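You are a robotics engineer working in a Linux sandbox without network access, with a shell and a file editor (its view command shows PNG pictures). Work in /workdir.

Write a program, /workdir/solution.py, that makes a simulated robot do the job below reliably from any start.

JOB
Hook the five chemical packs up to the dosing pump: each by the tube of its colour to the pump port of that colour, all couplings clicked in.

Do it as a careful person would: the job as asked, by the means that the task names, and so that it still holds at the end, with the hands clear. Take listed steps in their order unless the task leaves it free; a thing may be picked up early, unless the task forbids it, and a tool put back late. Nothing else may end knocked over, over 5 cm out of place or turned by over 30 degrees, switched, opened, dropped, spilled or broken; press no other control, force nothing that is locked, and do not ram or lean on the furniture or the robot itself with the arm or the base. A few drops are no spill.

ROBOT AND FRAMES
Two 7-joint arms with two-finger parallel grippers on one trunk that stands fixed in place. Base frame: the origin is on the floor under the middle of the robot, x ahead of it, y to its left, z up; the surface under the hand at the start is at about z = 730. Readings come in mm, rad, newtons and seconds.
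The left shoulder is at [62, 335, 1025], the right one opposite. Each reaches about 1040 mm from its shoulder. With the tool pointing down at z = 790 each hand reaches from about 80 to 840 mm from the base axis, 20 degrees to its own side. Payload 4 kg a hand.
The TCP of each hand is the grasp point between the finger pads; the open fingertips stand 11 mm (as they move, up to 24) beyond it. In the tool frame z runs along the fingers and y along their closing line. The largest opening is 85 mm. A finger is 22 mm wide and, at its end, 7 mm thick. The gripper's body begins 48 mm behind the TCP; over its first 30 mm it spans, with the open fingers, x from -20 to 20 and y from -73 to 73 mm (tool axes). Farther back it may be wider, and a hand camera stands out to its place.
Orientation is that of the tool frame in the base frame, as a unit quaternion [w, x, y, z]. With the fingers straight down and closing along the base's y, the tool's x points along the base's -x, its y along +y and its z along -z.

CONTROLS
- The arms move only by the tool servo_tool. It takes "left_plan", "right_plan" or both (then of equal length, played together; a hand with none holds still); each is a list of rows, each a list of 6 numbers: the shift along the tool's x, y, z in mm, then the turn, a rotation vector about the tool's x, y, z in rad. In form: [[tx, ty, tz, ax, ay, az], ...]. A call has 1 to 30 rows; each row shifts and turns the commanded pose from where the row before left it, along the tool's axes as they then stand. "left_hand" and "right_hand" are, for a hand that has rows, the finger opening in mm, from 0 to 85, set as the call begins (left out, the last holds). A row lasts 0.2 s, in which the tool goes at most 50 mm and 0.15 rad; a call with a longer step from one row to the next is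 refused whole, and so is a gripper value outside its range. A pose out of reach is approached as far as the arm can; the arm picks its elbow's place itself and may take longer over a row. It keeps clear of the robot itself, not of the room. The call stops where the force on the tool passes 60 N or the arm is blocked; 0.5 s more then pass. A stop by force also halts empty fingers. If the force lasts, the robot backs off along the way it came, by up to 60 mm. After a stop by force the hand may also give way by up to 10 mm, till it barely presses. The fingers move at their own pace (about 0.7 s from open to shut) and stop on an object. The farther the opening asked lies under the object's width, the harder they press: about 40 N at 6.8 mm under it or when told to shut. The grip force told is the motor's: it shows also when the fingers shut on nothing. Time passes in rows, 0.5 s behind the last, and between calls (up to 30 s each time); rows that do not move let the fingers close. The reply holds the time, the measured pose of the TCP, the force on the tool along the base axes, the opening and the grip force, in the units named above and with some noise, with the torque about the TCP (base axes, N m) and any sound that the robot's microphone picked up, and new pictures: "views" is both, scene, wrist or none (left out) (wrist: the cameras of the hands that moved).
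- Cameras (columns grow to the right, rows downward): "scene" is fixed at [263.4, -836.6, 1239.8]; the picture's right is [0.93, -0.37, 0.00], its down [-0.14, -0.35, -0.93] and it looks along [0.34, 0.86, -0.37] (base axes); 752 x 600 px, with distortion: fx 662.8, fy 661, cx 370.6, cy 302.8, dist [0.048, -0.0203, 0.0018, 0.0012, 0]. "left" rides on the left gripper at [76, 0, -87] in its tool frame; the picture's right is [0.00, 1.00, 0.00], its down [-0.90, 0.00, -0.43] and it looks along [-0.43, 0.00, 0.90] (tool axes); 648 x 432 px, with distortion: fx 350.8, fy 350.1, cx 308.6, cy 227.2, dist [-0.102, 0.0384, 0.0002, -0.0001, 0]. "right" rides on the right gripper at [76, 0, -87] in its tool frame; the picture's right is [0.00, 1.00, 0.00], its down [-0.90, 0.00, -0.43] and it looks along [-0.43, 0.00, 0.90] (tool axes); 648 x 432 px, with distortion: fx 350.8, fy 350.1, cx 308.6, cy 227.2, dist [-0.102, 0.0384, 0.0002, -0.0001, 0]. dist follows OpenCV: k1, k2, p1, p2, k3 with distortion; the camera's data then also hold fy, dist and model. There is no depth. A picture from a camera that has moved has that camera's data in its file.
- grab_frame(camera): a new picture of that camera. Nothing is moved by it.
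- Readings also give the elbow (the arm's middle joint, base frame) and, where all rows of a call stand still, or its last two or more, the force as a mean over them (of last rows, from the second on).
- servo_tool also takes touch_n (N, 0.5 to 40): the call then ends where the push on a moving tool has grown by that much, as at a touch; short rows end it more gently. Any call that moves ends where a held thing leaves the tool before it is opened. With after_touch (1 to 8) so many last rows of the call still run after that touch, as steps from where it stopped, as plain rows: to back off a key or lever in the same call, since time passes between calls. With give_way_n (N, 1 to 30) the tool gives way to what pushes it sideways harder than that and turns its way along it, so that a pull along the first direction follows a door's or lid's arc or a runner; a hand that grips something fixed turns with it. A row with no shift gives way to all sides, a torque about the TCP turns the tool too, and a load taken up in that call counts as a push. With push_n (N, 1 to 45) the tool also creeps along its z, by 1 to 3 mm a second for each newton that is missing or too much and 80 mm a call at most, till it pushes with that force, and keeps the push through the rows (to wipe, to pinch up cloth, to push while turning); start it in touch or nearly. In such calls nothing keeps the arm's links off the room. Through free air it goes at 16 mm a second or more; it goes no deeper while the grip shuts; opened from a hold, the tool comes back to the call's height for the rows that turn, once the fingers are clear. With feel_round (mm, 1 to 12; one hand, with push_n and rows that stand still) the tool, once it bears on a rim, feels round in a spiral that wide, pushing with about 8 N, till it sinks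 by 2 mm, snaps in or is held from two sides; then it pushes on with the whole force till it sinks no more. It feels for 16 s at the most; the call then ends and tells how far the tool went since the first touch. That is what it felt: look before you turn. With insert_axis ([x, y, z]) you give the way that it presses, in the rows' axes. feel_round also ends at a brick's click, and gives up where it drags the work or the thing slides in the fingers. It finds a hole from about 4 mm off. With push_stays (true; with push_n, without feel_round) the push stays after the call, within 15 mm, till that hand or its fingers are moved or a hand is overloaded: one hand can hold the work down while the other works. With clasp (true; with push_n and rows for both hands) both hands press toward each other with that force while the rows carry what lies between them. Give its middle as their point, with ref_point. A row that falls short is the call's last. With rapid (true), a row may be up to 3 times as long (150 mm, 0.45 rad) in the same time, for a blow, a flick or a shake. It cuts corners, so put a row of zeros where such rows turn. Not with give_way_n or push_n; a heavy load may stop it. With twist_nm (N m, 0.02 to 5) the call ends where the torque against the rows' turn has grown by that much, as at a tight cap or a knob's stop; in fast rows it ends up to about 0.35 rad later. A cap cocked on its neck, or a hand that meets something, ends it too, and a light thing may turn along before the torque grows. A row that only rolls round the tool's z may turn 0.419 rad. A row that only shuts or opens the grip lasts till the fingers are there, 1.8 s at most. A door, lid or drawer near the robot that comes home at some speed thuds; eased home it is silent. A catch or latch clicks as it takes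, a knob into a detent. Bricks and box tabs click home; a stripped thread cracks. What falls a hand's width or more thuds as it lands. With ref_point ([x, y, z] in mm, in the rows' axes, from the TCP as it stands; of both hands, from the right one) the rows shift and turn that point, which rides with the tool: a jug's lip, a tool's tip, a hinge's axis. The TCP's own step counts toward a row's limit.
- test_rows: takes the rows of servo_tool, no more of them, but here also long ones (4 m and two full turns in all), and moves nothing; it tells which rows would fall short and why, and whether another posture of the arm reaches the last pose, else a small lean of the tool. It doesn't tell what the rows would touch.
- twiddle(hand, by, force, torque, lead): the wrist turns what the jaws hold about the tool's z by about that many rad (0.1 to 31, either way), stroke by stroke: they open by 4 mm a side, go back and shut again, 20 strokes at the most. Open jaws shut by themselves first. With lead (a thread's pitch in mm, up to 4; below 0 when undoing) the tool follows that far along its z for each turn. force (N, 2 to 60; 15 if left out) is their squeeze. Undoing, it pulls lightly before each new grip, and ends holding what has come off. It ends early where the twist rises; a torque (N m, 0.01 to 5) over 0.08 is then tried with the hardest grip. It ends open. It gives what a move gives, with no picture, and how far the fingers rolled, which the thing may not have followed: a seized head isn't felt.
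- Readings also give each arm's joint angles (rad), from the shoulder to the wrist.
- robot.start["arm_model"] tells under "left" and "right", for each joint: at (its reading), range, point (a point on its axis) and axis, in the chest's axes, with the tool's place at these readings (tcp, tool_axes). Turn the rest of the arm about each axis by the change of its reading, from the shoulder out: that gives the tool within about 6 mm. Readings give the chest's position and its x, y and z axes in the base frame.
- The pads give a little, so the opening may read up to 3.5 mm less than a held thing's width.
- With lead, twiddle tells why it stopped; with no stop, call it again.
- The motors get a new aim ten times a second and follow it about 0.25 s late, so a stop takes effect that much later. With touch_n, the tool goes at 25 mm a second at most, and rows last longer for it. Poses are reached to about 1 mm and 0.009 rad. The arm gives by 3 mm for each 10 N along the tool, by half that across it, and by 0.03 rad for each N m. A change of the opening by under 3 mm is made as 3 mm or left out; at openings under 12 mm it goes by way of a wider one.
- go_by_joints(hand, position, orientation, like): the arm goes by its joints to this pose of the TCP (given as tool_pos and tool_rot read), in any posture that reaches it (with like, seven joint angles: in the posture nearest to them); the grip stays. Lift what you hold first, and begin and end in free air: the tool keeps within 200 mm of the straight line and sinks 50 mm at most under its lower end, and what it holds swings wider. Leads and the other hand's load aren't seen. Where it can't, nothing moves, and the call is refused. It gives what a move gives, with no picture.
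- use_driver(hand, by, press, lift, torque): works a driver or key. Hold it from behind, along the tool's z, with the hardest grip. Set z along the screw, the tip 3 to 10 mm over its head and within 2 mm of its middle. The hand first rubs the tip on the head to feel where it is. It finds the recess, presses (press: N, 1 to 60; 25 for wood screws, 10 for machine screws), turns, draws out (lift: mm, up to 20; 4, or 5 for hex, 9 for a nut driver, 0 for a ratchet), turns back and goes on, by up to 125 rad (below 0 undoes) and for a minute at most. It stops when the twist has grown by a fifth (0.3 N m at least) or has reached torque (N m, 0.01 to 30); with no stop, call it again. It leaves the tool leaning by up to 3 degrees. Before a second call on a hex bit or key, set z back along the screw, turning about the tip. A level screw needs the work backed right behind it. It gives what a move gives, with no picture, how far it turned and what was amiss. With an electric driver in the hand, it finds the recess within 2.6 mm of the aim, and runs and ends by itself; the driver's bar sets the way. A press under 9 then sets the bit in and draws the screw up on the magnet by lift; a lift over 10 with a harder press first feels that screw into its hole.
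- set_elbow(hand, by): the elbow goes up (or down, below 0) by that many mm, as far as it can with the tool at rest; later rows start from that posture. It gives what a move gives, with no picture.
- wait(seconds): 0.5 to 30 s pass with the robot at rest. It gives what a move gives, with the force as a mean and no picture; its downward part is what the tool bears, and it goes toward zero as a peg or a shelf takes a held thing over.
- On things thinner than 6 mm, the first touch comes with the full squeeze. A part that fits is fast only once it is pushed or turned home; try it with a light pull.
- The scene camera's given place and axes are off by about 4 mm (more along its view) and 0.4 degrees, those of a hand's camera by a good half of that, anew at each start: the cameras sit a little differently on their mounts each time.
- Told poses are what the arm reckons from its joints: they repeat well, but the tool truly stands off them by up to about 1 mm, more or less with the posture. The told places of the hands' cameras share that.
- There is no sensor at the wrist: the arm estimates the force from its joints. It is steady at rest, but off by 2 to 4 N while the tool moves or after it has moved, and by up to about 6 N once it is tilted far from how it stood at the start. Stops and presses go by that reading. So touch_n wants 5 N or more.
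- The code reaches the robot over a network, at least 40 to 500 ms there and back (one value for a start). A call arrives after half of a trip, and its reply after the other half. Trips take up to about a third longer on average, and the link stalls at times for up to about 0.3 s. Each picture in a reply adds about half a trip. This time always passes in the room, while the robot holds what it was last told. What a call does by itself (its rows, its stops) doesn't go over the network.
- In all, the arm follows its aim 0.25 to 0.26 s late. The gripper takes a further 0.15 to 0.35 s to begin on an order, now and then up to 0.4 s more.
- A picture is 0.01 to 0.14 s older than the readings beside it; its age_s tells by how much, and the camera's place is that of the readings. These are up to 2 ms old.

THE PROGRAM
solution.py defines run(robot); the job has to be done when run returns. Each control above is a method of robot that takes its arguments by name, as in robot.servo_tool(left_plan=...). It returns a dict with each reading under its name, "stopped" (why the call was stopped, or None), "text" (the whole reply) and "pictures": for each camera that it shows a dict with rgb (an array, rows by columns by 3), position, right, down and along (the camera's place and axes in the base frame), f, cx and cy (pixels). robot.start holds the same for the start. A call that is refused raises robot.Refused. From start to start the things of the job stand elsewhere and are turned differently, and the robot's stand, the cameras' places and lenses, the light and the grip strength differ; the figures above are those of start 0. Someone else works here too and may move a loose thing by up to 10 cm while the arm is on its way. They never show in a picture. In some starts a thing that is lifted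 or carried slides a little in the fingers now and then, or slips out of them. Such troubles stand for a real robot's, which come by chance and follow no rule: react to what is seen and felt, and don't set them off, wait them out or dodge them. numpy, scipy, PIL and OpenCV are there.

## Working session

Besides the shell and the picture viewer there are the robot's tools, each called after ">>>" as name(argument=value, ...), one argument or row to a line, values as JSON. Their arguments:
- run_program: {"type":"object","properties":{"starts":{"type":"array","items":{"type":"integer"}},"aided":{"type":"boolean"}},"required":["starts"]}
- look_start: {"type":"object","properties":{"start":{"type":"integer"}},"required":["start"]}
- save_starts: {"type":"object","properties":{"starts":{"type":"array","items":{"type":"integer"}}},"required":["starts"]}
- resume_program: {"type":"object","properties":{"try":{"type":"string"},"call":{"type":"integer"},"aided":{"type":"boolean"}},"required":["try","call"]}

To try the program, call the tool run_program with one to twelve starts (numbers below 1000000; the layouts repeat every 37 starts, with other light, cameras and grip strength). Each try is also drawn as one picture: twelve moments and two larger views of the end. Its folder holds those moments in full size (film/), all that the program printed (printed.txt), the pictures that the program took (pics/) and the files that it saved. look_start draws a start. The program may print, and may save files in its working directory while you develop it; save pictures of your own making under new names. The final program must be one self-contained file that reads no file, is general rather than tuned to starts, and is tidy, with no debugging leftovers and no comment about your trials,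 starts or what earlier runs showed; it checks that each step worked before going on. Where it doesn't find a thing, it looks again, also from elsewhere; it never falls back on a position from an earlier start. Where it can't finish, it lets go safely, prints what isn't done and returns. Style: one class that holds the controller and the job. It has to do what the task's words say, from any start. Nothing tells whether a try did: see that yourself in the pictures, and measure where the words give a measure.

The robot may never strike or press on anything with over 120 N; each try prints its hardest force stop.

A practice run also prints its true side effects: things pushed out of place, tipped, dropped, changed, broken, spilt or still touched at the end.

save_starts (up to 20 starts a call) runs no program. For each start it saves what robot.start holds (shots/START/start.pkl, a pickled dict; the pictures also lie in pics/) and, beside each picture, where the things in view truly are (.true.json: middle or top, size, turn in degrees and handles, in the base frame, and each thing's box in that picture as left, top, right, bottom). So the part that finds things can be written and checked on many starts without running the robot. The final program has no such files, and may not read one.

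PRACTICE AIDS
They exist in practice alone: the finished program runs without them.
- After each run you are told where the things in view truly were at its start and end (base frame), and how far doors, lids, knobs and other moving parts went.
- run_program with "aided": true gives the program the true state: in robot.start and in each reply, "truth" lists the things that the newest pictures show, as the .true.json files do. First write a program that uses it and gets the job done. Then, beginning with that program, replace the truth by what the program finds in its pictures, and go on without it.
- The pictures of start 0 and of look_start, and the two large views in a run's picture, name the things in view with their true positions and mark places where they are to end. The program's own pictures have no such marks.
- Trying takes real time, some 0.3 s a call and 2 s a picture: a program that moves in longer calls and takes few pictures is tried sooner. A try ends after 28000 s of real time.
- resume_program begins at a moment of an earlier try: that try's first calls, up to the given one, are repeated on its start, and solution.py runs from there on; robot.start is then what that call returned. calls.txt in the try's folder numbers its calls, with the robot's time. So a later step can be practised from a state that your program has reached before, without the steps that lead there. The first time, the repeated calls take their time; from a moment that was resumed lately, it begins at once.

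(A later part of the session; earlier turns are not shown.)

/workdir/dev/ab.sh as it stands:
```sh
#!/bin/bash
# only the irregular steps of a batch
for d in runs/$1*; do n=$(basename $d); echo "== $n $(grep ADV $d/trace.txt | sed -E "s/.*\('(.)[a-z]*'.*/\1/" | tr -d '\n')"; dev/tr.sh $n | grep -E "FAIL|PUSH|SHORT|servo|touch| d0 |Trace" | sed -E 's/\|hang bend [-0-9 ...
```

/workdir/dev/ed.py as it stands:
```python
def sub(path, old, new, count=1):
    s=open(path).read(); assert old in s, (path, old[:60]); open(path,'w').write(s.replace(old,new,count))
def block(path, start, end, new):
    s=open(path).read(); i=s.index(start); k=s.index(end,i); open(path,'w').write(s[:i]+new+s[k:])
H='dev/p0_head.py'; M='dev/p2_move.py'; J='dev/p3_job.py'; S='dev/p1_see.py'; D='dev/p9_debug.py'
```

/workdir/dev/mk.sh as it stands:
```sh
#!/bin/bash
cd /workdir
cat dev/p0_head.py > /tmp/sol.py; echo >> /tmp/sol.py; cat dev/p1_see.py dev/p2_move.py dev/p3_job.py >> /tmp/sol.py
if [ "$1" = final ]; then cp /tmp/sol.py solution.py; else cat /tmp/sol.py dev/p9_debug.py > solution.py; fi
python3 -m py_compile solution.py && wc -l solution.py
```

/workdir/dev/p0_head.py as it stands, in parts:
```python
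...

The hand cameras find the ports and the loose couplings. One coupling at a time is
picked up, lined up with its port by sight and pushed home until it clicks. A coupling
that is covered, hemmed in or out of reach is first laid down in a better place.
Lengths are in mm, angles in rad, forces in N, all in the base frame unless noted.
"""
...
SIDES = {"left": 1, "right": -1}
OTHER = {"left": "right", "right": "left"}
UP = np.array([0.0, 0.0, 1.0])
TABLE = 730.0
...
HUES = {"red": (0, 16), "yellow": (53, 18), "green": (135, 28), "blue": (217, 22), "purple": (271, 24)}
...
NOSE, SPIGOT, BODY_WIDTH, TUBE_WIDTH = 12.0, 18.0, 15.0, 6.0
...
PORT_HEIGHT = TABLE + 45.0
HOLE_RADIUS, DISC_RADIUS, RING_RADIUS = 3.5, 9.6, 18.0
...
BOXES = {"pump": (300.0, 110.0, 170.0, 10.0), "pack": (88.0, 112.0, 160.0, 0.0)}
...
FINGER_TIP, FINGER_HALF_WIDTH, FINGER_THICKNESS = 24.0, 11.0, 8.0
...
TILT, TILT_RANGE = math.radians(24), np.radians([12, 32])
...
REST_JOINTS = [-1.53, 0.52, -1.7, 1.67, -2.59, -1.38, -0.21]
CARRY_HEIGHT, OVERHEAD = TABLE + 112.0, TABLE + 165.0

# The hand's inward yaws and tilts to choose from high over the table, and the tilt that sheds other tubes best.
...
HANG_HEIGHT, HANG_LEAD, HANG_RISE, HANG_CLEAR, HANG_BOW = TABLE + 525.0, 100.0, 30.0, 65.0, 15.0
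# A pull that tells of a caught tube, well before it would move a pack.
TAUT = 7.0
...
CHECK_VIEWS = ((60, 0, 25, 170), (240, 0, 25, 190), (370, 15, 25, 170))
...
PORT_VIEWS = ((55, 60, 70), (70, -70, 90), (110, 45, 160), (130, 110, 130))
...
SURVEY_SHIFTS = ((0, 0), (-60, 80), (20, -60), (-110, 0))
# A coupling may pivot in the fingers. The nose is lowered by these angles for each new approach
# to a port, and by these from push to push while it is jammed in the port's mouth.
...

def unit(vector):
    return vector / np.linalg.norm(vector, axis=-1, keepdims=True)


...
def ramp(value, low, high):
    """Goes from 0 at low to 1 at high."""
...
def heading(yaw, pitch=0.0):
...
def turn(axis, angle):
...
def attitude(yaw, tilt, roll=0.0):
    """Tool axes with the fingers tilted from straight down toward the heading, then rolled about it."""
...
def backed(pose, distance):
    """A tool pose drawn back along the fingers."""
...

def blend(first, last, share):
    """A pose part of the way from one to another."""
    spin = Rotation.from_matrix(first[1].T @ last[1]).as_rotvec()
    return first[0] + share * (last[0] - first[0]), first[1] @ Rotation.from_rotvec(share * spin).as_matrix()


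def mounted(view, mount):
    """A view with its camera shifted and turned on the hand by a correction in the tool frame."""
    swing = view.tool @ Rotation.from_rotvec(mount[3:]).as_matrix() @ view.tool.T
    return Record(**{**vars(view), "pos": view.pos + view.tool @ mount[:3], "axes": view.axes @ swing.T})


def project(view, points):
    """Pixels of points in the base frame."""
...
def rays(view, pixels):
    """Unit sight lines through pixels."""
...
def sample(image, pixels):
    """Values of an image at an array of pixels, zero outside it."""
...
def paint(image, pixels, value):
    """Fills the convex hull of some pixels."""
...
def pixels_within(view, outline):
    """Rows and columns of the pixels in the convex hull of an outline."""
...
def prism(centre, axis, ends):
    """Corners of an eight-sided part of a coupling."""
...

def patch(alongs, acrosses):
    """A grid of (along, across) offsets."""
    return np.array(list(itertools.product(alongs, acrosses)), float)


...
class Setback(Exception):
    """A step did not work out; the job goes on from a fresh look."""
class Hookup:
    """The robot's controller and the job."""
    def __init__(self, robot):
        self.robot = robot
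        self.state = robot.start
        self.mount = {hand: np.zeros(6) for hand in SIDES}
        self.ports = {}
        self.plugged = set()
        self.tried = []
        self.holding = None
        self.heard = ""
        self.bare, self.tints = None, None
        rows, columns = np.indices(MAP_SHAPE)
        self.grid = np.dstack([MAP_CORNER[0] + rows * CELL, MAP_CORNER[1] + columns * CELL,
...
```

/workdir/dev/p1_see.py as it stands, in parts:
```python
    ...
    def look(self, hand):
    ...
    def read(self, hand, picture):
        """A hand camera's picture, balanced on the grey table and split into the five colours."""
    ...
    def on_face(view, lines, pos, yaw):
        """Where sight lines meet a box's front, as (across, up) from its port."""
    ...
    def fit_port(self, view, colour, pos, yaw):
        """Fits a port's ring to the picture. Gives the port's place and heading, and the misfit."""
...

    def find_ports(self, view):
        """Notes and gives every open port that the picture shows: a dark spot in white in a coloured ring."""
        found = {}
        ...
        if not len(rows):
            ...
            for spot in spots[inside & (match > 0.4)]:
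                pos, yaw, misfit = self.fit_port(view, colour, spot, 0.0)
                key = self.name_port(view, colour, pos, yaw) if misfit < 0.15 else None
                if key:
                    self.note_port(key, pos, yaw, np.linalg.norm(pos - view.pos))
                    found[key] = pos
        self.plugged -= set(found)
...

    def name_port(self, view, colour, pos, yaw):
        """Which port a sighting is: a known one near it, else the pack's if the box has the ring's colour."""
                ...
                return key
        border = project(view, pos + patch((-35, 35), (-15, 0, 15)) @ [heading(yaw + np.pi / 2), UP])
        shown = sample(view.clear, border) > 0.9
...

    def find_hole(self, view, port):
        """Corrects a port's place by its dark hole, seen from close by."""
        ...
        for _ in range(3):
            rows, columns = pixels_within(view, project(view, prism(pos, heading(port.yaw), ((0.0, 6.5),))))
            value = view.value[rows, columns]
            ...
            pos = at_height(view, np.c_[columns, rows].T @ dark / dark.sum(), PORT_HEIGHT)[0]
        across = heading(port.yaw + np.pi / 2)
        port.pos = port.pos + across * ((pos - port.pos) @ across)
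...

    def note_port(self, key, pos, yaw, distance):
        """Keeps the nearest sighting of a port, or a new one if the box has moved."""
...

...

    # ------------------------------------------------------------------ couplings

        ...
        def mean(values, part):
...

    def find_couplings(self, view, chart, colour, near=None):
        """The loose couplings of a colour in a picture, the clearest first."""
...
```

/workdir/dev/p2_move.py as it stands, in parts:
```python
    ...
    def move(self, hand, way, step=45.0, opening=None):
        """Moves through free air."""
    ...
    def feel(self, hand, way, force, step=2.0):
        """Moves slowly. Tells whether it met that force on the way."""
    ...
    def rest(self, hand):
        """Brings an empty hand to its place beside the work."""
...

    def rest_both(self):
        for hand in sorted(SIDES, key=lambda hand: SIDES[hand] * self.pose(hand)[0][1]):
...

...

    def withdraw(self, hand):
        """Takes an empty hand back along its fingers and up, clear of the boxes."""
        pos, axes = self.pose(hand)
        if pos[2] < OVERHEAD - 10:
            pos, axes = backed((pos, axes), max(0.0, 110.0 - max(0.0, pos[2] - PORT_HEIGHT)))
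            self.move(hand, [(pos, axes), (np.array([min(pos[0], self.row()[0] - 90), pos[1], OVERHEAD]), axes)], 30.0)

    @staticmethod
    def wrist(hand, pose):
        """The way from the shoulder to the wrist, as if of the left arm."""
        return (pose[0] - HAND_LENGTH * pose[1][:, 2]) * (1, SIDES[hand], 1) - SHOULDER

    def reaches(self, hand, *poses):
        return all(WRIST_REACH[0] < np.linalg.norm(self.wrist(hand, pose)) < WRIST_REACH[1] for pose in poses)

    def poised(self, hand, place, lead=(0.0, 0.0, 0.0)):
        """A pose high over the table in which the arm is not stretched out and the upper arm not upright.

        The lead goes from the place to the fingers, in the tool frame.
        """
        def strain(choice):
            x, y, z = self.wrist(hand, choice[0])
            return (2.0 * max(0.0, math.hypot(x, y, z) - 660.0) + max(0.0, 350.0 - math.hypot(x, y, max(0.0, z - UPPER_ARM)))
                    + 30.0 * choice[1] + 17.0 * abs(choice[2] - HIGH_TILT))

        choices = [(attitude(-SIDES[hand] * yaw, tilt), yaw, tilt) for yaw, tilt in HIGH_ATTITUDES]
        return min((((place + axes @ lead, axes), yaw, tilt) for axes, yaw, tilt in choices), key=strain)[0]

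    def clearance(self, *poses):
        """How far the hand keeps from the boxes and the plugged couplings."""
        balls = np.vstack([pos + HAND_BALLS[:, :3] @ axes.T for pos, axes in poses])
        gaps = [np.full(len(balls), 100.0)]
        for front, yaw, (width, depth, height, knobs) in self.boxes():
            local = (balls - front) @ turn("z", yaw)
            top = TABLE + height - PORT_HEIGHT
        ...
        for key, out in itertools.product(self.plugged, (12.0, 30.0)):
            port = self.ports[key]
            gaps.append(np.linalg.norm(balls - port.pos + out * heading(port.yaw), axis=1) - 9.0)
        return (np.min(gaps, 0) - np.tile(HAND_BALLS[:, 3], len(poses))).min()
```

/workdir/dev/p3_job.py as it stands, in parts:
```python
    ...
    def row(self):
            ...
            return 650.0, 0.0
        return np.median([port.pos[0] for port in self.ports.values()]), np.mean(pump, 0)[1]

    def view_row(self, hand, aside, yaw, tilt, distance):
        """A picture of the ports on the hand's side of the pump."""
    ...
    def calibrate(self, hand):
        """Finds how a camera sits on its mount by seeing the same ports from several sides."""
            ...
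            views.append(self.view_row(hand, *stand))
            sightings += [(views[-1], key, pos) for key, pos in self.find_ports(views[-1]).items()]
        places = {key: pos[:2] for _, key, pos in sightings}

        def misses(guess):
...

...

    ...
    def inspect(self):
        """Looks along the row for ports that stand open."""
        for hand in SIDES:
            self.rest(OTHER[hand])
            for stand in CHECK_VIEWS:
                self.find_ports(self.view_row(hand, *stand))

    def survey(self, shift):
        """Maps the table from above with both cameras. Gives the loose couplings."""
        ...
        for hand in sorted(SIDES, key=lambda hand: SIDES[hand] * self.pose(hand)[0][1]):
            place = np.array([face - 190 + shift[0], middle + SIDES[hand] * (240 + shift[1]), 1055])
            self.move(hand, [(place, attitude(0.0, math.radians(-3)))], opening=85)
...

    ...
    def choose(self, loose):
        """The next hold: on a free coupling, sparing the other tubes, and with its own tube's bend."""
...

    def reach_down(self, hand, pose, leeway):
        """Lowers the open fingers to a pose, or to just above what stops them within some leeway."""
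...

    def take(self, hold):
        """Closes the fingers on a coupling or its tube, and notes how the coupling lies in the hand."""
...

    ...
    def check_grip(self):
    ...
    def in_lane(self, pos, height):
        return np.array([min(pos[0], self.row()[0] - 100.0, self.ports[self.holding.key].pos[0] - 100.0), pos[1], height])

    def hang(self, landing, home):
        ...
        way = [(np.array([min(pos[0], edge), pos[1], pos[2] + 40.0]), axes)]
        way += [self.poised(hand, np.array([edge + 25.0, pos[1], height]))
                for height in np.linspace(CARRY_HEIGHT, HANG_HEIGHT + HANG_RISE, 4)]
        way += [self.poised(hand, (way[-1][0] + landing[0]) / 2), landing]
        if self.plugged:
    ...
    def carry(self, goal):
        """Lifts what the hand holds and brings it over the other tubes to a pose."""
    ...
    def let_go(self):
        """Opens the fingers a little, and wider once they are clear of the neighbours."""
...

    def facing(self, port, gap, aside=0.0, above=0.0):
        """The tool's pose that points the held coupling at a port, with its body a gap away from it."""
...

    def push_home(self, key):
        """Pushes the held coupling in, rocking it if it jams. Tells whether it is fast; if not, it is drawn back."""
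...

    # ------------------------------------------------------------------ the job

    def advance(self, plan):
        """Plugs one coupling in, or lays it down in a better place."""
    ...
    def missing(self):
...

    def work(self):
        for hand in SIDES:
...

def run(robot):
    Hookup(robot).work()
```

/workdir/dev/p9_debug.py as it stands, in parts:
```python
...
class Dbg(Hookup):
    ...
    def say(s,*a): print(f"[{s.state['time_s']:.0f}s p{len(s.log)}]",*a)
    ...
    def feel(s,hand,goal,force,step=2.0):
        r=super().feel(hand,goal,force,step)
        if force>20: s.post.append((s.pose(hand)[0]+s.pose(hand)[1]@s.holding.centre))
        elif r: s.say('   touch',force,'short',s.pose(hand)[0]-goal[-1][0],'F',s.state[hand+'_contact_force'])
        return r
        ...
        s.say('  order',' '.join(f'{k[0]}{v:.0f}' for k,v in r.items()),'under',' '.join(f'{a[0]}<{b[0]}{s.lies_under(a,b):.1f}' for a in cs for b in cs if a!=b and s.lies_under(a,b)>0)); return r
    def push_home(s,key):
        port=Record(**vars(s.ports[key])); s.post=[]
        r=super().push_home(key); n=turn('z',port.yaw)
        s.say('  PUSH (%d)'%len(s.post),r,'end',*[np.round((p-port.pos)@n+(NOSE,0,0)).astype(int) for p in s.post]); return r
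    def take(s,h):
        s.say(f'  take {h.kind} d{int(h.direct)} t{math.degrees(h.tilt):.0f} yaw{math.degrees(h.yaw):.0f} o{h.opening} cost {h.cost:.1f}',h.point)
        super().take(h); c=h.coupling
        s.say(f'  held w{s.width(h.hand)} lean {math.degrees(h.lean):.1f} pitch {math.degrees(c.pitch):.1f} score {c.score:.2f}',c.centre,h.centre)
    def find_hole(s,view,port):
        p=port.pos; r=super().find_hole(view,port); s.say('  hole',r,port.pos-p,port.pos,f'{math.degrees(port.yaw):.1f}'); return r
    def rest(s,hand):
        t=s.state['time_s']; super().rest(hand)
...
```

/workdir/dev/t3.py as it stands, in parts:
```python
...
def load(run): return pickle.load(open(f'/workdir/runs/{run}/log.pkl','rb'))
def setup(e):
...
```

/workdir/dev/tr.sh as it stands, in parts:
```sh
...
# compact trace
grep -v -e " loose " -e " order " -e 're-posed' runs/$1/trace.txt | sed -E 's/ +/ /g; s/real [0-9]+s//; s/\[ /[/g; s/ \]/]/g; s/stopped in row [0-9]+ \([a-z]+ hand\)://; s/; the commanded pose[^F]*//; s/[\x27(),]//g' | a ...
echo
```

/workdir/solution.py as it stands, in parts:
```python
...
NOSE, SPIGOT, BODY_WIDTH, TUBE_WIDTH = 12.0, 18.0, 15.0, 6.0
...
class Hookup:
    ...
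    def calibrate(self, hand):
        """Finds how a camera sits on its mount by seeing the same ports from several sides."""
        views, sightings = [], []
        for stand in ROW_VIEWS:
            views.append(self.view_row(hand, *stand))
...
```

```bash
cd /workdir; python3 - <<'E'
import sys; sys.path.insert(0,'dev')
from ed import *
# ---- head
block(H,'def blend(','def mounted(','')
block(H,'# A coupling may pivot in the fingers. The nose','def unit(','''# A coupling may pivot in the fingers. Its nose, shoulder and tail, as (along, above) its middle, show
# by how much. Blur makes the lean seem smaller; outside its range the hand would touch the box.
MARKS, LEAN_BIAS, LEAN_RANGE = ((12.0, 7.5), (-12.0, 5.7), (-22.5, 3.0)), math.radians(1.8), np.radians([9, 40])
# The pushes that set a box against the rail behind it and a coupling into its port.
SHOVE, PUSH = 22.0, 30.0
MOST_STEPS = 30


''')
sub(H,"        self.plugged = set()\n","        self.yaw = 0.0\n        self.plugged = set()\n")
sub(H,"""The hand cameras find the ports and the loose couplings. One coupling at a time is
picked up, lined up with its port by sight and pushed home until it clicks. A coupling
that is covered, hemmed in or out of reach is first laid down in a better place.
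""","""The hand cameras find the ports and the loose couplings, and the boxes are set square
against the rail behind them. One coupling at a time is picked up, lined up with its port
by sight and pushed home until it clicks. A coupling that is covered, hemmed in or out of
reach is first laid down in a better place.
""")
# ---- seeing
block(S,'    @staticmethod\n    def on_face(','    def find_ports(','''    def fit_port(self, view, colour, pos):
        """Fits a port's ring to the picture. Gives the port's place and the misfit."""
        blur = 1.3 * np.linalg.norm(pos - view.pos) / view.lens[0, 0]
        inward = heading(self.yaw)
        rows, columns = pixels_within(view, project(view, prism(pos, inward, ((0.0, RING_RADIUS + 5.0),))))
        seen = view.tints[colour][rows, columns]
        weight = view.clear[rows, columns] * ramp(view.tinted[rows, columns] - seen, 0.5, 0.2)
        if weight.sum() < 100:
            return pos, 1.0
        lines = rays(view, np.c_[columns, rows])
        lines /= np.maximum(lines @ inward, 1e-3)[:, None]

        def misses(shift):
            middle = pos + (*shift, 0.0) - view.pos
            radius = np.linalg.norm(lines * (middle @ inward) - middle, axis=1)
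            ring = (np.tanh((radius - DISC_RADIUS) / blur) - np.tanh((radius - RING_RADIUS) / blur)) / 2
            return (ring - seen) * weight

        fit = least_squares(misses, (0.0, 0.0), loss="soft_l1", f_scale=0.3, max_nfev=20)
        return pos + (*fit.x, 0.0), np.abs(fit.fun).sum() / weight.sum()

''')
sub(S,"""                pos, yaw, misfit = self.fit_port(view, colour, spot, 0.0)
                key = self.name_port(view, colour, pos, yaw) if misfit < 0.15 else None
                if key:
                    self.note_port(key, pos, yaw, np.linalg.norm(pos - view.pos))
""","""                pos, misfit = self.fit_port(view, colour, spot)
                key = self.name_port(view, colour, pos) if misfit < 0.15 else None
                if key:
                    self.note_port(key, pos, np.linalg.norm(pos - view.pos))
""")
sub(S,"def name_port(self, view, colour, pos, yaw):","def name_port(self, view, colour, pos):")
sub(S,"[heading(yaw + np.pi / 2), UP]","[heading(self.yaw + np.pi / 2), UP]")
sub(S,"prism(pos, heading(port.yaw), ((0.0, 6.5),))","prism(pos, heading(self.yaw), ((0.0, 6.5),))")
sub(S,"across = heading(port.yaw + np.pi / 2)","across = heading(self.yaw + np.pi / 2)")
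block(S,'    def note_port(','    # ------------------------------------------------------------------ couplings','''    def note_port(self, key, pos, distance):
        """Keeps the nearest sighting of a port, or a new one if the box has moved."""
        old = self.ports.get(key)
        moved = old is not None and np.linalg.norm(pos - old.pos) > 4.0 + 0.02 * distance
        if old is None or moved or distance < max(1.2 * old.distance, 300.0):
            self.ports[key] = Record(pos=pos, distance=distance)

    def follow_plugged(self, view):
        """Finds the plugged ports again by ring, body, white boot and tube, in case a box was pulled forward."""
        angles = np.arange(5) * np.pi / 4
        arch = np.c_[0 * angles, np.cos(angles), np.sin(angles)]
        body, boot, stub = (np.array([(-back, side * top, top) for back in backs for side in (-0.4, 0.4)])
                            for backs, top in (((6, 13, 20), 7.0), ((28, 31), 4.0), ((39, 43), 2.0)))
        white = ramp(view.saturation, 0.35, 0.2) * ramp(view.value, 0.6, 1.0) * view.clear
        for key in self.plugged:
            port, own = self.ports[key], view.tints[key[0]] * view.clear
            spots = port.pos + patch(range(-110, 31, 2), range(-44, 45, 2)) @ np.eye(3)[:2]
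            terms = ((own, 13.8 * arch, 1.0), (own, 22.0 * arch, -1.0), (own, body, 1.0), (white - own, boot, 1.0),
                     (own, stub, 0.5))
            match = np.max([sum(gain * sample(layer, project(view, spots[:, None] + part @ turn("z", yaw).T)).mean(1)
                                for layer, part, gain in terms) for yaw in (-0.25, 0.0, 0.25)], 0)
            pos = spots[match > match.max() - 0.15].mean(0)
            if match.max() > 3.0 and abs(pos[0] - port.pos[0]) > 10.0:
                port.pos = pos

    def ports_of(self, key):
        """The ports of the box that has this one, from right to left."""
        keys = [other for other in self.ports if other == key or other[1] == key[1] == "pump"]
        return sorted(keys, key=lambda other: self.ports[other].pos[1])

    def boxes(self):
        """The pump and the packs as (middle of the front at port height, heading, measures)."""
        found = [(port.pos, self.yaw, BOXES["pack"]) for (_, kind), port in self.ports.items() if kind == "pack"]
        row = np.array([port.pos for (_, kind), port in self.ports.items() if kind == "pump"])
        if len(row) > 1:
            found.append((row.mean(0), row_heading(row), BOXES["pump"]))
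        return found

''')
sub(H,'def patch(alongs','''def row_heading(places):
    """The heading that meets a row of places squarely."""
    x, y, _ = np.transpose(places)
    return -math.atan(np.polyfit(y, x, 1)[0])


def patch(alongs''')
sub(S,"""            port = self.ports[key]
            paint(clear, project(view, prism(port.pos, heading(port.yaw), ((-38.0, 10.0), (0.0, 14.0)))), 0)
""","""            paint(clear, project(view, prism(self.ports[key].pos, heading(self.yaw), ((-38.0, 10.0), (0.0, 14.0)))), 0)
""")
sub(S,'    def find_couplings(self','''    @staticmethod
    def gauge(view, hold):
        """How a held coupling leans in the fingers, going by its foreshortening, and where its middle shows."""
        sight = hold.centre - (view.pos - view.tcp) @ view.tool
        across, steps = np.cross(unit(sight), (0.0, 1.0, 0.0)), np.arange(-25.0, 25.0, 0.1)

        def profile(layer, asides):
            points = hold.centre + steps[:, None] * across + np.array(asides)[:, None, None] * (0.0, 1.0, 0.0)
            return sample(layer, project(view, view.tcp + points @ view.tool.T)).mean(0)

        def edges(layer):
            values = profile(layer, np.linspace(-1.5, 1.5, 7))
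            return np.roll(values, -6) - np.roll(values, 6)

        own = view.tints[hold.key[0]]
        colouring = edges(view.saturation)
        ending = np.sqrt(np.hypot(colouring, edges(np.log(view.value + 0.1))) + 0.5 * np.abs(edges(own)))
        foreign = 0.025 * np.cumsum(1.0 - profile(own, (-4.5, -3.5, 3.5, 4.5)))
        leans, shifts = np.radians(np.arange(-40.0, 45.0, 0.25)), np.arange(-6.0, 6.1, 0.1)
        marks = [turn("y", leans[:, None]) @ (-along, 0.0, -above) for along, above in MARKS]
        nose, shoulder, tail = ((mark @ across / (1 + mark @ sight / (sight @ sight)))[:, None] + shifts for mark in marks)
        terms = ((ending, nose), (colouring, shoulder), (-colouring, tail), (-foreign, nose - 1.5), (foreign, nose - 5.0))
        match = sum(np.interp(where, steps, values) for values, where in terms) - 0.015 * shifts ** 2
        lean, shift = np.unravel_index(match.argmax(), match.shape)
        return leans[lean] + LEAN_BIAS, hold.centre + shifts[shift] * across

    def find_couplings(self''')
# ---- moving
sub(M,"""            port = self.ports[key]
            gaps.append(np.linalg.norm(balls - port.pos + out * heading(port.yaw), axis=1) - 9.0)
""","""            gaps.append(np.linalg.norm(balls - self.ports[key].pos + out * heading(self.yaw), axis=1) - 9.0)
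""")
block(M,'    def withdraw(','    @staticmethod\n    def wrist','''    def withdraw(self, hand):
        """Takes an empty hand back along its fingers and up toward the lane, where a hooked tube goes slack."""
        pos, axes = self.pose(hand)
        if pos[2] < OVERHEAD - 10:
            lane = self.row()[0] - LANE
            pos, axes = backed((pos, axes), 110.0 - max(0.0, pos[2] - PORT_HEIGHT) if pos[0] > lane else 30.0)
            goals = [(np.array([min(pos[0] + ahead, lane), pos[1], OVERHEAD]), axes) for ahead in (70.0, 0.0)]
            self.move(hand, [(pos, axes), goals[not self.reaches(hand, goals[0])]], 30.0)

''')
sub(H,"CARRY_HEIGHT, OVERHEAD = TABLE + 112.0, TABLE + 165.0\n","# The hands pass along the row in a lane this far in front of it.\nLANE, CARRY_HEIGHT, OVERHEAD = 100.0, TABLE + 112.0, TABLE + 165.0\n")
# ---- job
sub(J,"return np.median([port.pos[0] for port in self.ports.values()]), np.mean(pump, 0)[1]","return np.percentile([port.pos[0] for port in self.ports.values()], 75), np.mean(pump, 0)[1]")
sub(J,'''        """Looks along the row for ports that stand open."""
        for hand in SIDES:
            self.rest(OTHER[hand])
            for stand in CHECK_VIEWS:
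                self.find_ports(self.view_row(hand, *stand))
''','''        """Looks along the row for ports that stand open and boxes that stand out."""
        for hand in SIDES:
            self.rest(OTHER[hand])
            for stand in CHECK_VIEWS:
                view = self.view_row(hand, *stand)
                self.find_ports(view)
                self.follow_plugged(view)
''')
sub(J,"""            place = np.array([face - 190 + shift[0]""","""            if self.overturned(hand):
                self.rest(hand)
            place = np.array([face - 190 + shift[0]""")
sub(J,"            self.find_ports(views[-1])\n        charts","            self.find_ports(views[-1])\n            self.follow_plugged(views[-1])\n        charts")
sub(M,"    def rest_both(self):",'''    def overturned(self, hand):
        """Whether the elbow or the wrist has swung over to the side where the joints run out of room."""
        joints = self.state[hand + "_joint angles"]
        return max(joints[2], joints[5]) > 0.0

    def rest_both(self):''')
sub(J,"""        port = self.ports[key]
        axes = attitude(port.yaw, TILT)
""","""        port, axes = self.ports[key], attitude(self.yaw, TILT)
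""")
sub(J,"    def reach_down(",'''    def square_up(self, key):
        """Pushes a box against the rail behind it, with a fingertip on either side of its middle port."""
        keys = self.ports_of(key)
        ports = [self.ports[each] for each in keys]
        y = ports[len(ports) // 2].pos[1]
        hand = "left" if y > 0 else "right"
        axes = attitude(self.yaw, TILT)
        corner = axes @ (-FINGER_HALF_WIDTH, 0.0, FINGER_TIP - 2.5)
        start, end = ((np.array([x, y, PORT_HEIGHT + 12.0]) - corner, axes)
                      for x in (min(port.pos[0] for port in ports) - 20.0, self.row()[0] + 30.0))
        self.rest(OTHER[hand])
        self.move(hand, [backed(start, 120.0)], opening=44.0)
        self.move(hand, [start], 20.0)
        self.feel(hand, [end], SHOVE, 2.5)
        pos, _ = self.pose(hand)
        for port in ports:
            port.pos, port.distance = np.r_[(pos + corner)[0], port.pos[1:]], np.inf
        self.move(hand, [backed((pos - 8.0 * heading(self.yaw), axes), distance) for distance in (0.0, 120.0)], 30.0)

    def straighten(self, leeway=18.0):
        """Squares up the boxes that stand out of the row. Tells whether there were any."""
        out = {self.ports_of(key)[0] for key, port in self.ports.items() if port.pos[0] < self.row()[0] - leeway}
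        for key in sorted(out, key=lambda key: self.ports[key].pos[0]):
            self.square_up(key)
        return bool(out)

    def reach_down(''')
sub(J,"return np.array([min(pos[0], self.row()[0] - 100.0, self.ports[self.holding.key].pos[0] - 100.0), pos[1], height])",
      "face = min(self.row()[0], self.ports[self.holding.key].pos[0])\n        return np.array([min(pos[0], face - LANE), pos[1], height])")
sub(J,"""        way += [self.poised(hand, np.array([edge + 25.0, pos[1], height]))
                for height in np.linspace(CARRY_HEIGHT, HANG_HEIGHT + HANG_RISE, 4)]
""","""        inward = SIDES[hand] * max(0.0, SIDES[hand] * pos[1] - HANG_ASIDE)
        way += [self.poised(hand, np.array([edge + 25.0, pos[1] - share * inward, height]))
                for share, height in zip((0.5, 1.0, 1.0, 1.0), np.linspace(CARRY_HEIGHT, HANG_HEIGHT + HANG_RISE, 4))]
""")
sub(H,"# A pull that tells","# Farther to its own side than this, a rising hand would line up with its forearm.\nHANG_ASIDE = 200.0\n# A pull that tells")
block(J,'    def facing(','    # ------------------------------------------------------------------ the job','''    def facing(self, key, gap, aside=0.0, above=0.0):
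        """The tool's pose that points the held coupling at a port, with its body a gap away from it."""
        axes = attitude(self.yaw, np.clip(self.holding.lean, TILT_RANGE[0], LEAN_RANGE[1]))
        centre = self.ports[key].pos + turn("z", self.yaw) @ (-NOSE - gap, aside, above)
        return centre - axes @ self.holding.centre, axes

    def sight_port(self, key):
        """Carries the held coupling near to a port. Gives a picture that shows both."""
        hand = self.holding.hand
        side = math.copysign(1.0, self.pose(hand)[0][1] - self.ports[key].pos[1])
        for gap, aside, above in PORT_VIEWS:
            pose = self.facing(key, gap, side * aside, above)
            if self.reaches(hand, pose):
                self.carry(pose)
                view = self.look(hand)
                if key in self.find_ports(view):
                    return view
        raise Setback("the port is not to be seen")

    def line_up(self, key):
        """Points the held coupling at a port from close by. Tells whether the hole shows between the fingers."""
        hand = self.holding.hand
        self.move(hand, [self.facing(key, 56.0, 0.0, 40.0), self.facing(key, 56.0), self.facing(key, 38.0)], 15.0)
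        self.check_grip()
        return self.find_hole(self.look(hand), self.ports[key])

    def push_home(self, key):
        """Pushes the held coupling in. Tells whether it has clicked or else holds fast; if not, it is drawn back."""
        hand = self.holding.hand
        for gap in (25.0, 15.0):
            self.move(hand, [self.facing(key, gap)], 5.0)
        clicks = self.heard.count("snap")
        self.feel(hand, [self.facing(key, -30.0)], PUSH)
        return (self.heard.count("snap") > clicks
                or all(self.feel(hand, [self.facing(key, 25.0)], TAUT, 3.0) for _ in range(2)))

    def plug(self, key):
        hold = self.holding
        for again in range(3):
            hold.lean, centre = self.gauge(self.sight_port(key), hold)
            if not LEAN_RANGE[0] < hold.lean < LEAN_RANGE[1]:
                raise Setback("the coupling has turned in the fingers")
            if again:
                hold.centre = centre
            if self.line_up(key) and self.push_home(key):
                self.plugged.add(key)
                self.let_go()
                return
        raise Setback("the coupling does not go in")

''')
block(J,'    def work(self):','def run(robot)','''    def prepare(self):
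        """Finds the ports, and sets the boxes square against the rail so that they can take a push."""
        for hand in SIDES:
            self.calibrate(hand)
            self.rest(hand)
        if len(self.ports) < len(HUES) * len(BOXES):
            self.inspect()
        if len(self.ports) < len(HUES):
            raise Setback("the row of ports is not to be seen")
        self.straighten(-100.0)
        self.yaw = row_heading([port.pos for port in self.ports.values()])

    def step(self, shift):
        """Takes the job one move further. Tells whether it is done."""
        if not self.missing() or "pop" in self.heard or not self.ports.keys() >= set(self.missing()):
            self.heard = ""
            self.inspect()
            self.straighten()
        if not self.missing():
            return True
        loose = self.survey(shift)
        if self.straighten():
            loose = self.survey(shift)
        self.advance(self.choose(loose))
        return False

    def work(self):
        for hand in SIDES:
            self.find_ports(self.read(hand, self.state["pictures"][hand]))
        self.rest_both()
        prepared, setbacks = False, 0
        for _ in range(MOST_STEPS):
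            try:
                if not prepared:
                    self.prepare()
                    prepared = True
                if self.step(SURVEY_SHIFTS[setbacks % len(SURVEY_SHIFTS)]):
                    break
                setbacks = 0
            except Setback as setback:
                print("Trying again:", setback)
                self.rest_both()
                setbacks += 1
                if setbacks > 8:
                    break
        self.rest_both()
        for colour, kind in self.missing():
            print(f"Not done: the {colour} tube is not plugged into the {kind}.")


''')
# ---- debug
block(D,'    def push_home(','    def take(','''    def push_home(s,key):
        p0=s.ports[key].pos; s.post=[]
        r=super().push_home(key)
        s.say('  PUSH (%d)'%(1 if r else 2),r,'end',*[np.round(p-p0+(NOSE,0,0)).astype(int) for p in s.post]); return r
    def gauge(s,view,h):
        l,c=super().gauge(view,h); s.say(f'  lean {math.degrees(l-h.lean):+.0f}',f's{np.linalg.norm(c-h.centre)*np.sign((h.centre-c)[0]):.1f}'); return l,c
    def square_up(s,key):
        p=s.ports[key].pos; super().square_up(key); s.say('  SQUARE',key[0],key[1],f'{p[0]:.0f}>{s.ports[key].pos[0]:.0f}')
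    def prepare(s):
        super().prepare(); s.say('yaw %.2f'%math.degrees(s.yaw))
''')
sub(D,"s.say('  hole',r,port.pos-p,port.pos,f'{math.degrees(port.yaw):.1f}')","s.say('  hole',r,port.pos-p,port.pos)")
sub(D,"if force>20: s.post","if force>25: s.post")
sub(D,"elif r: s.say('   touch'","elif r and force!=SHOVE: s.say('   touch'")
E
grep -n "port\.yaw\|APPROACHES\|ROCKS\|SPIGOT" dev/p0_head.py dev/p1_see.py dev/p2_move.py dev/p3_job.py; dev/mk.sh; python3 -c "import scipy; print(scipy.__version__)"; python3 - <<'E'
import sys; sys.path.insert(0,'/workdir/dev')
from t3 import *
D=pickle.load(open('/tmp/hand.pkl','rb')); E=[]
for d in D:
    if d['e']['tag']=='line_up' and d['z']>815:
        j=setup(d['e']); v=view(j,d['e']); l,c=Hookup.gauge(v,Record(**d['e']['hold'])); E.append((d['lean'],math.degrees(l)))
E=np.array(E); k=E[:,0]>8; print(np.percentile((E[:,1]-E[:,0])[k],[0,1,5,25,50,75,95,99,100]),E[~k,1].max())
# port fits: new against old
for run in('024_start17','024_start22'):
    L=load(run); out=[]
    for e in L[:40]:
        j=setup(e); old={k:v.pos for k,v in j.ports.items()}; v=view(j,e); f=j.find_ports(v); out.append(len(f))
    print(out)
E
```

```text
dev/p0_head.py:30:NOSE, SPIGOT, BODY_WIDTH, TUBE_WIDTH = 12.0, 18.0, 15.0, 6.0
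1324 solution.py
1.16.1
[-4.1 -2.2 -1.6 -0.5  0.   0.9  1.8  2.5 10.7] 6.550000000000001
[6, 3, 3, 4, 6, 7, 7, 3, 2, 6, 4, 1, 6, 0, 0, 4, 0, 3, 1, 3, 0, 0, 5, 1, 3, 1, 2, 2, 0, 4, 0, 1, 2, 2, 0, 0, 2, 0, 1, 1]
[8, 5, 5, 5, 6, 7, 3, 4, 2, 6, 3, 4, 4, 1, 0, 5, 0, 4, 4, 2, 0, 3, 3, 3, 0, 0, 4, 0, 2, 2, 3, 1, 0, 3, 0, 3, 2, 2, 0, 0]
```

```bash
cd /workdir; python3 - <<'E'
import sys; sys.path.insert(0,'dev')
from ed import *
sub(H,"NOSE, SPIGOT, BODY_WIDTH, TUBE_WIDTH = 12.0, 18.0, 15.0, 6.0","NOSE, BODY_WIDTH, TUBE_WIDTH = 12.0, 15.0, 6.0")
sub(J,"        views, sightings = [], []\n","        self.mount[hand], views, sightings = np.zeros(6), [], []\n")
E
dev/mk.sh; sed -i 's/^MOST_STEPS = 30/MOST_STEPS = 1/' solution.py
```

```text
1324 solution.py
```

>>> run_program(
  starts=[17,22],
  aided=true,
)

```text
start 17: the program ran to its end; ended at 201 s after 86 calls; force stops 0; side effects: none; picture: runs/025_start17/film.png
truly, at the start (base frame, mm): red tube middle [454.0, 31.0, 733.0]; red coupling middle [583.0, 104.0, 737.0], turned 107.0 degrees; red coupling middle [602.0, 43.0, 737.0], turned 107.0 degrees; yellow tube middle [453.0, -294.0, 733.0]; yellow coupling middle [577.0, -213.0, 737.0], turned 111.0 degrees; yellow coupling middle [600.0, -273.0, 737.0], turned 111.0 degrees; green tube middle [423.0, 243.0, 735.0]; green coupling middle [529.0, 346.0, 737.0], turned 121.0 degrees; green coupling middle [563.0, 292.0, 737.0], turned 124.0 degrees; blue tube middle [382.0, 199.0, 735.0]; blue coupling middle [520.0, 152.0, 738.0], turned 62.0 degrees; blue coupling middle [503.0, 118.0, 737.0], turned 67.0 degrees; purple tube middle [489.0, -121.0, 733.0]; purple coupling middle [612.0, -38.0, 737.0], turned 112.0 degrees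; purple coupling middle [636.0, -98.0, 737.0], turned 112.0 degrees; rinse aid pack middle [730.0, -215.0, 810.0], turned -90.0 degrees
truly, at the end (base frame, mm): red tube middle [503.0, 358.0, 744.0]; red coupling middle [675.0, 410.0, 775.0], turned 90.0 degrees; red coupling middle [579.0, 200.0, 738.0], turned 47.0 degrees; yellow tube middle [453.0, -294.0, 733.0]; yellow coupling middle [577.0, -213.0, 737.0], turned 111.0 degrees; yellow coupling middle [600.0, -273.0, 737.0], turned 111.0 degrees; green tube middle [423.0, 243.0, 735.0]; green coupling middle [529.0, 346.0, 737.0], turned 121.0 degrees; green coupling middle [563.0, 292.0, 737.0], turned 124.0 degrees; blue tube middle [382.0, 199.0, 735.0]; blue coupling middle [520.0, 152.0, 738.0], turned 62.0 degrees; blue coupling middle [503.0, 118.0, 737.0], turned 68.0 degrees; purple tube middle [489.0, -121.0, 733.0]; purple coupling middle [612.0, -38.0, 737.0], turned 112.0 degrees; purple coupling middle [636.0, -98.0, 737.0], turned 112.0 degrees; rinse jet middle [395.0, 580.0, 746.0], turned 90.0 degrees
truly, parts that move: waffle iron lid turns from 0 (shut) to 100 (open) degrees: 100 at the start, 100 to 100 on the way, 100 at the end
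plugged 1 tried 0 real 258s

start 22: the program ran to its end; ended at 198 s after 87 calls; force stops 0; side effects: none; picture: runs/025_start22/film.png
truly, at the start (base frame, mm): red tube middle [409.0, -15.0, 733.0]; red coupling middle [562.0, -35.0, 737.0], turned 73.0 degrees; red coupling middle [531.0, -90.0, 737.0], turned 74.0 degrees; yellow tube middle [431.0, -320.0, 733.0]; yellow coupling middle [578.0, -335.0, 737.0], turned 72.0 degrees; yellow coupling middle [558.0, -396.0, 737.0], turned 72.0 degrees; green tube middle [345.0, 256.0, 733.0]; green coupling middle [493.0, 248.0, 737.0], turned 74.0 degrees; green coupling middle [475.0, 186.0, 737.0], turned 74.0 degrees; blue tube middle [397.0, 107.0, 735.0]; blue coupling middle [530.0, 133.0, 739.0], turned -67.0 degrees; blue coupling middle [529.0, 51.0, 738.0], turned -121.0 degrees; purple tube middle [374.0, -156.0, 733.0]; purple coupling middle [521.0, -135.0, 737.0], turned 86.0 degrees; purple coupling middle [516.0, -199.0, 737.0], turned 86.0 degrees; delimer pack middle [682.0, 110.0, 810.0], turned -94.0 degrees
truly, at the end (base frame, mm): red tube middle [409.0, -15.0, 733.0]; red coupling middle [562.0, -35.0, 737.0], turned 73.0 degrees; red coupling middle [531.0, -90.0, 737.0], turned 74.0 degrees; yellow tube middle [459.0, 5.0, 746.0]; yellow coupling middle [521.0, 201.0, 738.0], turned 141.0 degrees; yellow coupling middle [625.0, -107.0, 775.0], turned 89.0 degrees; green tube middle [345.0, 256.0, 733.0]; green coupling middle [493.0, 248.0, 737.0], turned 74.0 degrees; green coupling middle [475.0, 186.0, 737.0], turned 74.0 degrees; blue tube middle [397.0, 107.0, 735.0]; blue coupling middle [530.0, 132.0, 739.0], turned -67.0 degrees; blue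 coupling middle [529.0, 51.0, 738.0], turned -121.0 degrees; purple tube middle [374.0, -156.0, 733.0]; purple coupling middle [521.0, -135.0, 737.0], turned 86.0 degrees; purple coupling middle [516.0, -199.0, 737.0], turned 86.0 degrees; thumb nut middle [429.0, 492.0, 750.0], turned 90.0 degrees
plugged 1 tried 0 real 276s
```

```bash
cd /workdir; for s in 17 22; do cut -c1-150 runs/025_start$s/trace.txt; python3 - <<E
import pickle,numpy as np
L=pickle.load(open('runs/025_start$s/log.pkl','rb')); a={};b={}
for i,e in enumerate(L):
    for t in e['truth']:
        if 'pack' in t['name'] or 'pump' in t['name']: (a if i<10 else b)[t['name']]=(t['centre'][:2],t['yaw'],t['tilt'])
for k in b: print(k,a.get(k),b[k])
E
done; python3 - <<'E'
import pickle,numpy as np
np.set_printoptions(precision=1,suppress=True,linewidth=200)
J=pickle.load(open('/workdir/runs/025_start22/js.pkl','rb'))
for t,h,j,p,F in J:
    if 60<t<100: print(f'{t:.1f}',h,np.round(p),F,np.array(j))
E
```

```text
[14s p0]   re-posed right
[33s p0]   re-posed left
[46s p5] mount left [ 0.4 -1.1 -3. ] [-0.4 -0.1  0. ] 8
[61s p10] mount right [-0.   0.6  1.2] [-0.5 -1.  -0.5] 10
[75s p10]   SQUARE blue pack 675>687
[88s p10]   SQUARE green pack 681>687
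[98s p10]   SQUARE red pack 684>687
[107s p10]   SQUARE yellow pack 684>687
[116s p10]   SQUARE green pump 687>687
[129s p10]   SQUARE purple pack 687>687
[129s p10] yaw -0.02
[134s p12] loose r(582,105,16) r(601,44,17) y(579,-211,22) y(602,-271,22) g(527,346,31) g(561,292,34) b(502,118,-23) b(519,152,-27) p(614,-36,22) p(63
[134s p12]   order r45 y54 g59 b47 p45 under g<b1.8 b<g1.5
[134s p12] ADV left ('red', 'pack') tilted [581.6 105.1 737.6] cost 0.2 real 148s
[142s p13]   take tilted d1 t24 yaw18 o28.0 cost 0.1 [579.4 104.6 738.2]
[151s p15]   held w14.8 lean 24.2 pitch 0.0 score 1.42 [582.3 104.9 737.6] [-3.9  0.  23.9]
[151s p15]   hang bend -1.0 side -1.0 yaw 0 tilt 48 spot [587.5 191.3 737.5]
[178s p16]   lean -3 s0.1
[182s p17]   hole True [0. 0. 0.] [685.5 410.6 775. ]
[189s p17]   PUSH (1) True end [ 2 -1 -1]
Not done: the red tube is not plugged into the pump.
Not done: the yellow tube is not plugged into the pump.
Not done: the yellow tube is not plugged into the pack.
Not done: the green tube is not plugged into the pump.
Not done: the green tube is not plugged into the pack.
Not done: the blue tube is not plugged into the pump.
Not done: the blue tube is not plugged into the pack.
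Not done: the purple tube is not plugged into the pump.
Not done: the purple tube is not plugged into the pack.
[200s p17] END 1 real 258s
rinse aid pack ([730.0, -215.0], -90.0, 0) ([743.0, -215.0], -90.0, 0)
dosing pump None ([739.0, 0.0], -90.0, 0)
detergent pack None ([743.0, 410.0], -90.0, 0)
[14s p0]   re-posed left
The arm keeps its posture: it found no way there; nothing moved
[28s p5] mount left [-4.1 -1.4  0.1] [-1.1  2.6  1.5] 8
[43s p10] mount right [ 0.9 -6.  -3.3] [-4.7  2.2 -1.5] 10
[61s p10]   re-posed right
[72s p10]   SQUARE green pack 626>637
[85s p10]   SQUARE blue pack 627>635
[96s p10]   SQUARE purple pack 628>635
[106s p10]   SQUARE green pump 629>636
[118s p10]   SQUARE red pack 635>637
[127s p10]   SQUARE yellow pack 635>637
[127s p10] yaw -0.19
[130s p12] loose r(527,-88,-14) r(562,-34,-16) y(577,-334,-18) y(557,-395,-19) g(492,247,-15) g(475,186,-15) b(529,50,-31) b(530,132,23) p(521,-134,-5
[130s p12]   order r40 y34 g41 b38 p37 under 
[130s p12] ADV right ('yellow', 'pump') tilted [ 557.5 -395.4  737.7] cost 0.2 real 154s
[138s p12]   re-posed left
[140s p13]   take tilted d1 t24 yaw-18 o28.0 cost 0.1 [ 554.4 -395.4  738.2]
[148s p15]   held w14.8 lean 23.7 pitch 0.0 score 1.38 [ 557.8 -396.2  737.9] [-5.4  0.  23.1]
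[148s p15]   hang bend 1.0 side 1.0 yaw 15 tilt 76 spot [545.9 206.7 737.5]
[179s p16]   lean +1 s0.3
[182s p17]   hole True [0.  0.3 0. ] [ 638.3 -106.8  775. ]
[189s p17]   PUSH (1) True end [-1  0  0]
Not done: the red tube is not plugged into the pump.
Not done: the red tube is not plugged into the pack.
Not done: the yellow tube is not plugged into the pack.
Not done: the green tube is not plugged into the pump.
Not done: the green tube is not plugged into the pack.
Not done: the blue tube is not plugged into the pump.
Not done: the blue tube is not plugged into the pack.
Not done: the purple tube is not plugged into the pump.
Not done: the purple tube is not plugged into the pack.
[198s p17] END 1 real 276s
delimer pack ([682.0, 110.0], -94.0, 0) ([693.0, 110.0], -90.0, 0)
rinse aid pack ([680.0, -318.0], -90.0, 0) ([693.0, -318.0], -90.0, 0)
sanitizer pack None ([693.0, -421.0], -90.0, 0)
dosing pump None ([690.0, -107.0], -90.0, 0)
63.3 left [536. 112. 912.] [-1.7  0.6  0. ] [ 0.1  0.5 -0.6  1.8 -2.2 -0.7 -1.3]
65.3 left [587. 113. 802.] [-1.7  1.1  0.5] [ 0.2  0.8 -0.4  1.8 -1.9 -0.5 -1.5]
69.8 left [618. 113. 802.] [-4.1  1.8  1. ] [ 0.2  0.8 -0.5  1.7 -2.  -0.6 -1.4]
71.6 left [561. 114. 911.] [ 0.   1.4 -0.7] [ 0.1  0.6 -0.6  1.8 -2.2 -0.7 -1.3]
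74.2 left [ 430.  479. 1080.] [ 1.3  0.3 -0.7] [-1.3  0.2 -1.1  1.6 -3.  -1.2  0.2]
76.8 right [ 540. -316.  912.] [-1.   0.4  1.9] [-0.7  0.6 -1.   2.  -2.1 -0.6 -1. ]
78.9 right [ 587. -315.  802.] [-0.3 -0.5  0.6] [-0.4  0.8 -0.7  2.  -1.7 -0.5 -1.4]
83.0 right [ 616. -315.  802.] [-2.3 -0.2  1.2] [-0.4  0.8 -0.7  1.9 -1.7 -0.5 -1.2]
85.0 right [ 560. -315.  912.] [-1.2 -0.3  0.1] [-0.6  0.6 -1.   2.  -2.1 -0.6 -1. ]
86.9 right [ 541. -416.  911.] [-0.6  1.5  1.7] [-1.   0.6 -1.1  2.  -2.2 -0.6 -0.7]
89.5 right [ 589. -418.  802.] [-1.1  0.4 -0.6] [-0.7  0.8 -0.7  2.  -1.8 -0.4 -1. ]
93.5 right [ 616. -417.  803.] [-2.5 -0.4  1.2] [-0.7  0.9 -0.8  1.8 -1.9 -0.5 -0.9]
95.5 right [ 559. -417.  911.] [-2.   0.9  1. ] [-0.9  0.6 -1.1  1.9 -2.2 -0.6 -0.7]
97.8 right [ 536. -100.  912.] [-0.8 -0.2  0.2] [ 0.   0.6 -0.9  1.8 -2.1 -0.8 -1.4]
99.8 right [ 585. -103.  803.] [-0.7  1.4  1.7] [ 0.1  0.8 -0.7  1.8 -1.8 -0.7 -1.6]
```

View /workdir/runs/025_start22/film.png

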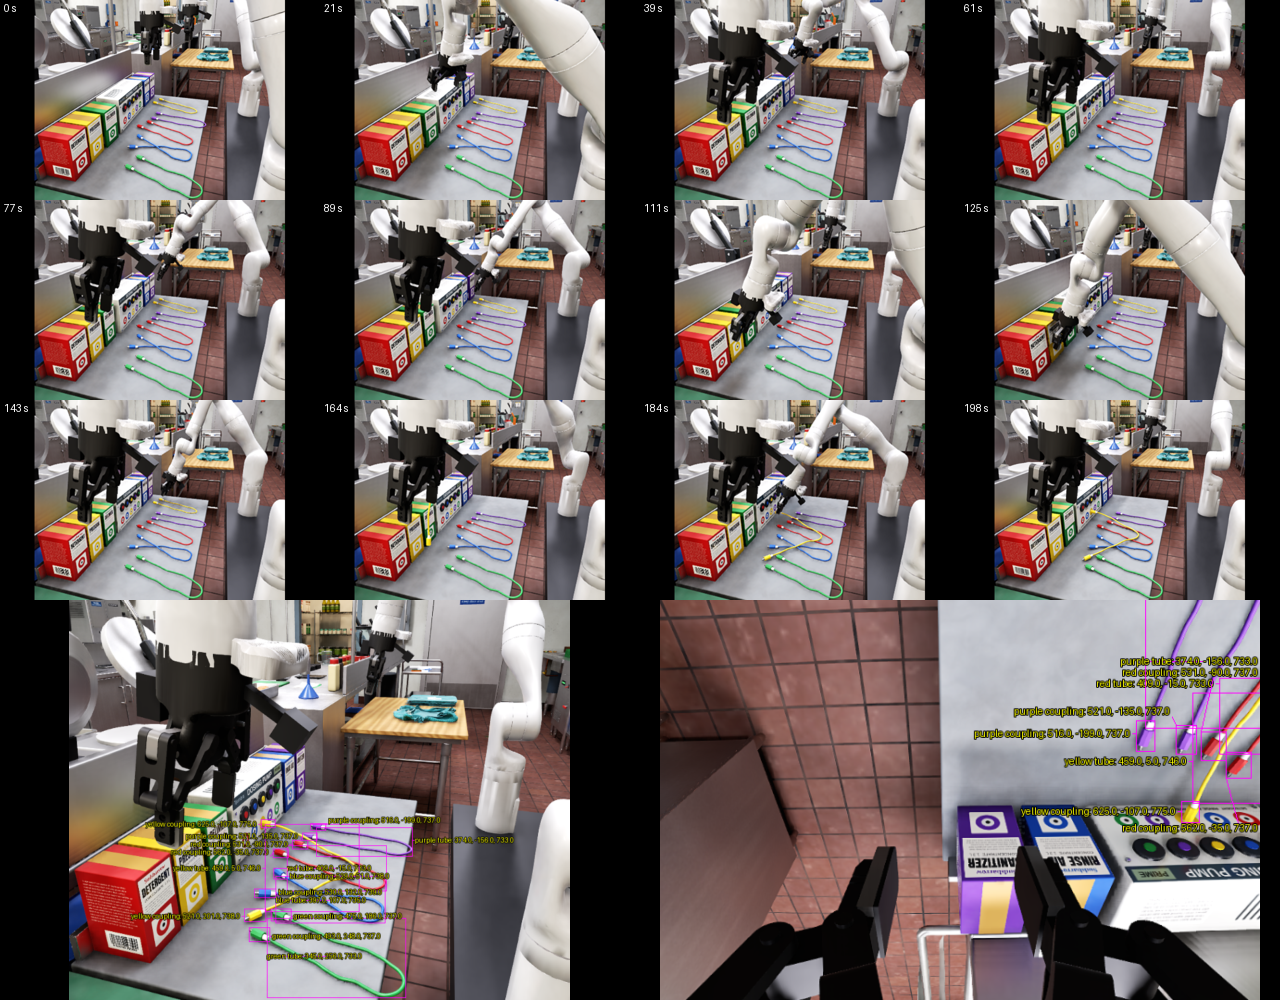

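```bash
cd /workdir; python3 - <<'E'
import sys; sys.path.insert(0,'dev')
from ed import *
sub(J,"sorted(out, key=lambda key: self.ports[key].pos[0])","sorted(out, key=lambda key: (self.ports[key].pos[1] > 0, self.ports[key].pos[0]))")
E
sed -i 's/grep -v -e " loose " /grep -v -e " loose " -e mount -e " yaw -\\?0" /' dev/tr.sh; sed -i 's/grep -E "FAIL|PUSH|SHORT|servo|touch| d0 |Trace"/grep -E "FAIL|PUSH|SHORT|servo|touch| d0 |Trace|p[0-9]+\\].*SQUARE"/' dev/ab.sh; dev/mk.sh
```

```text
1324 solution.py
```

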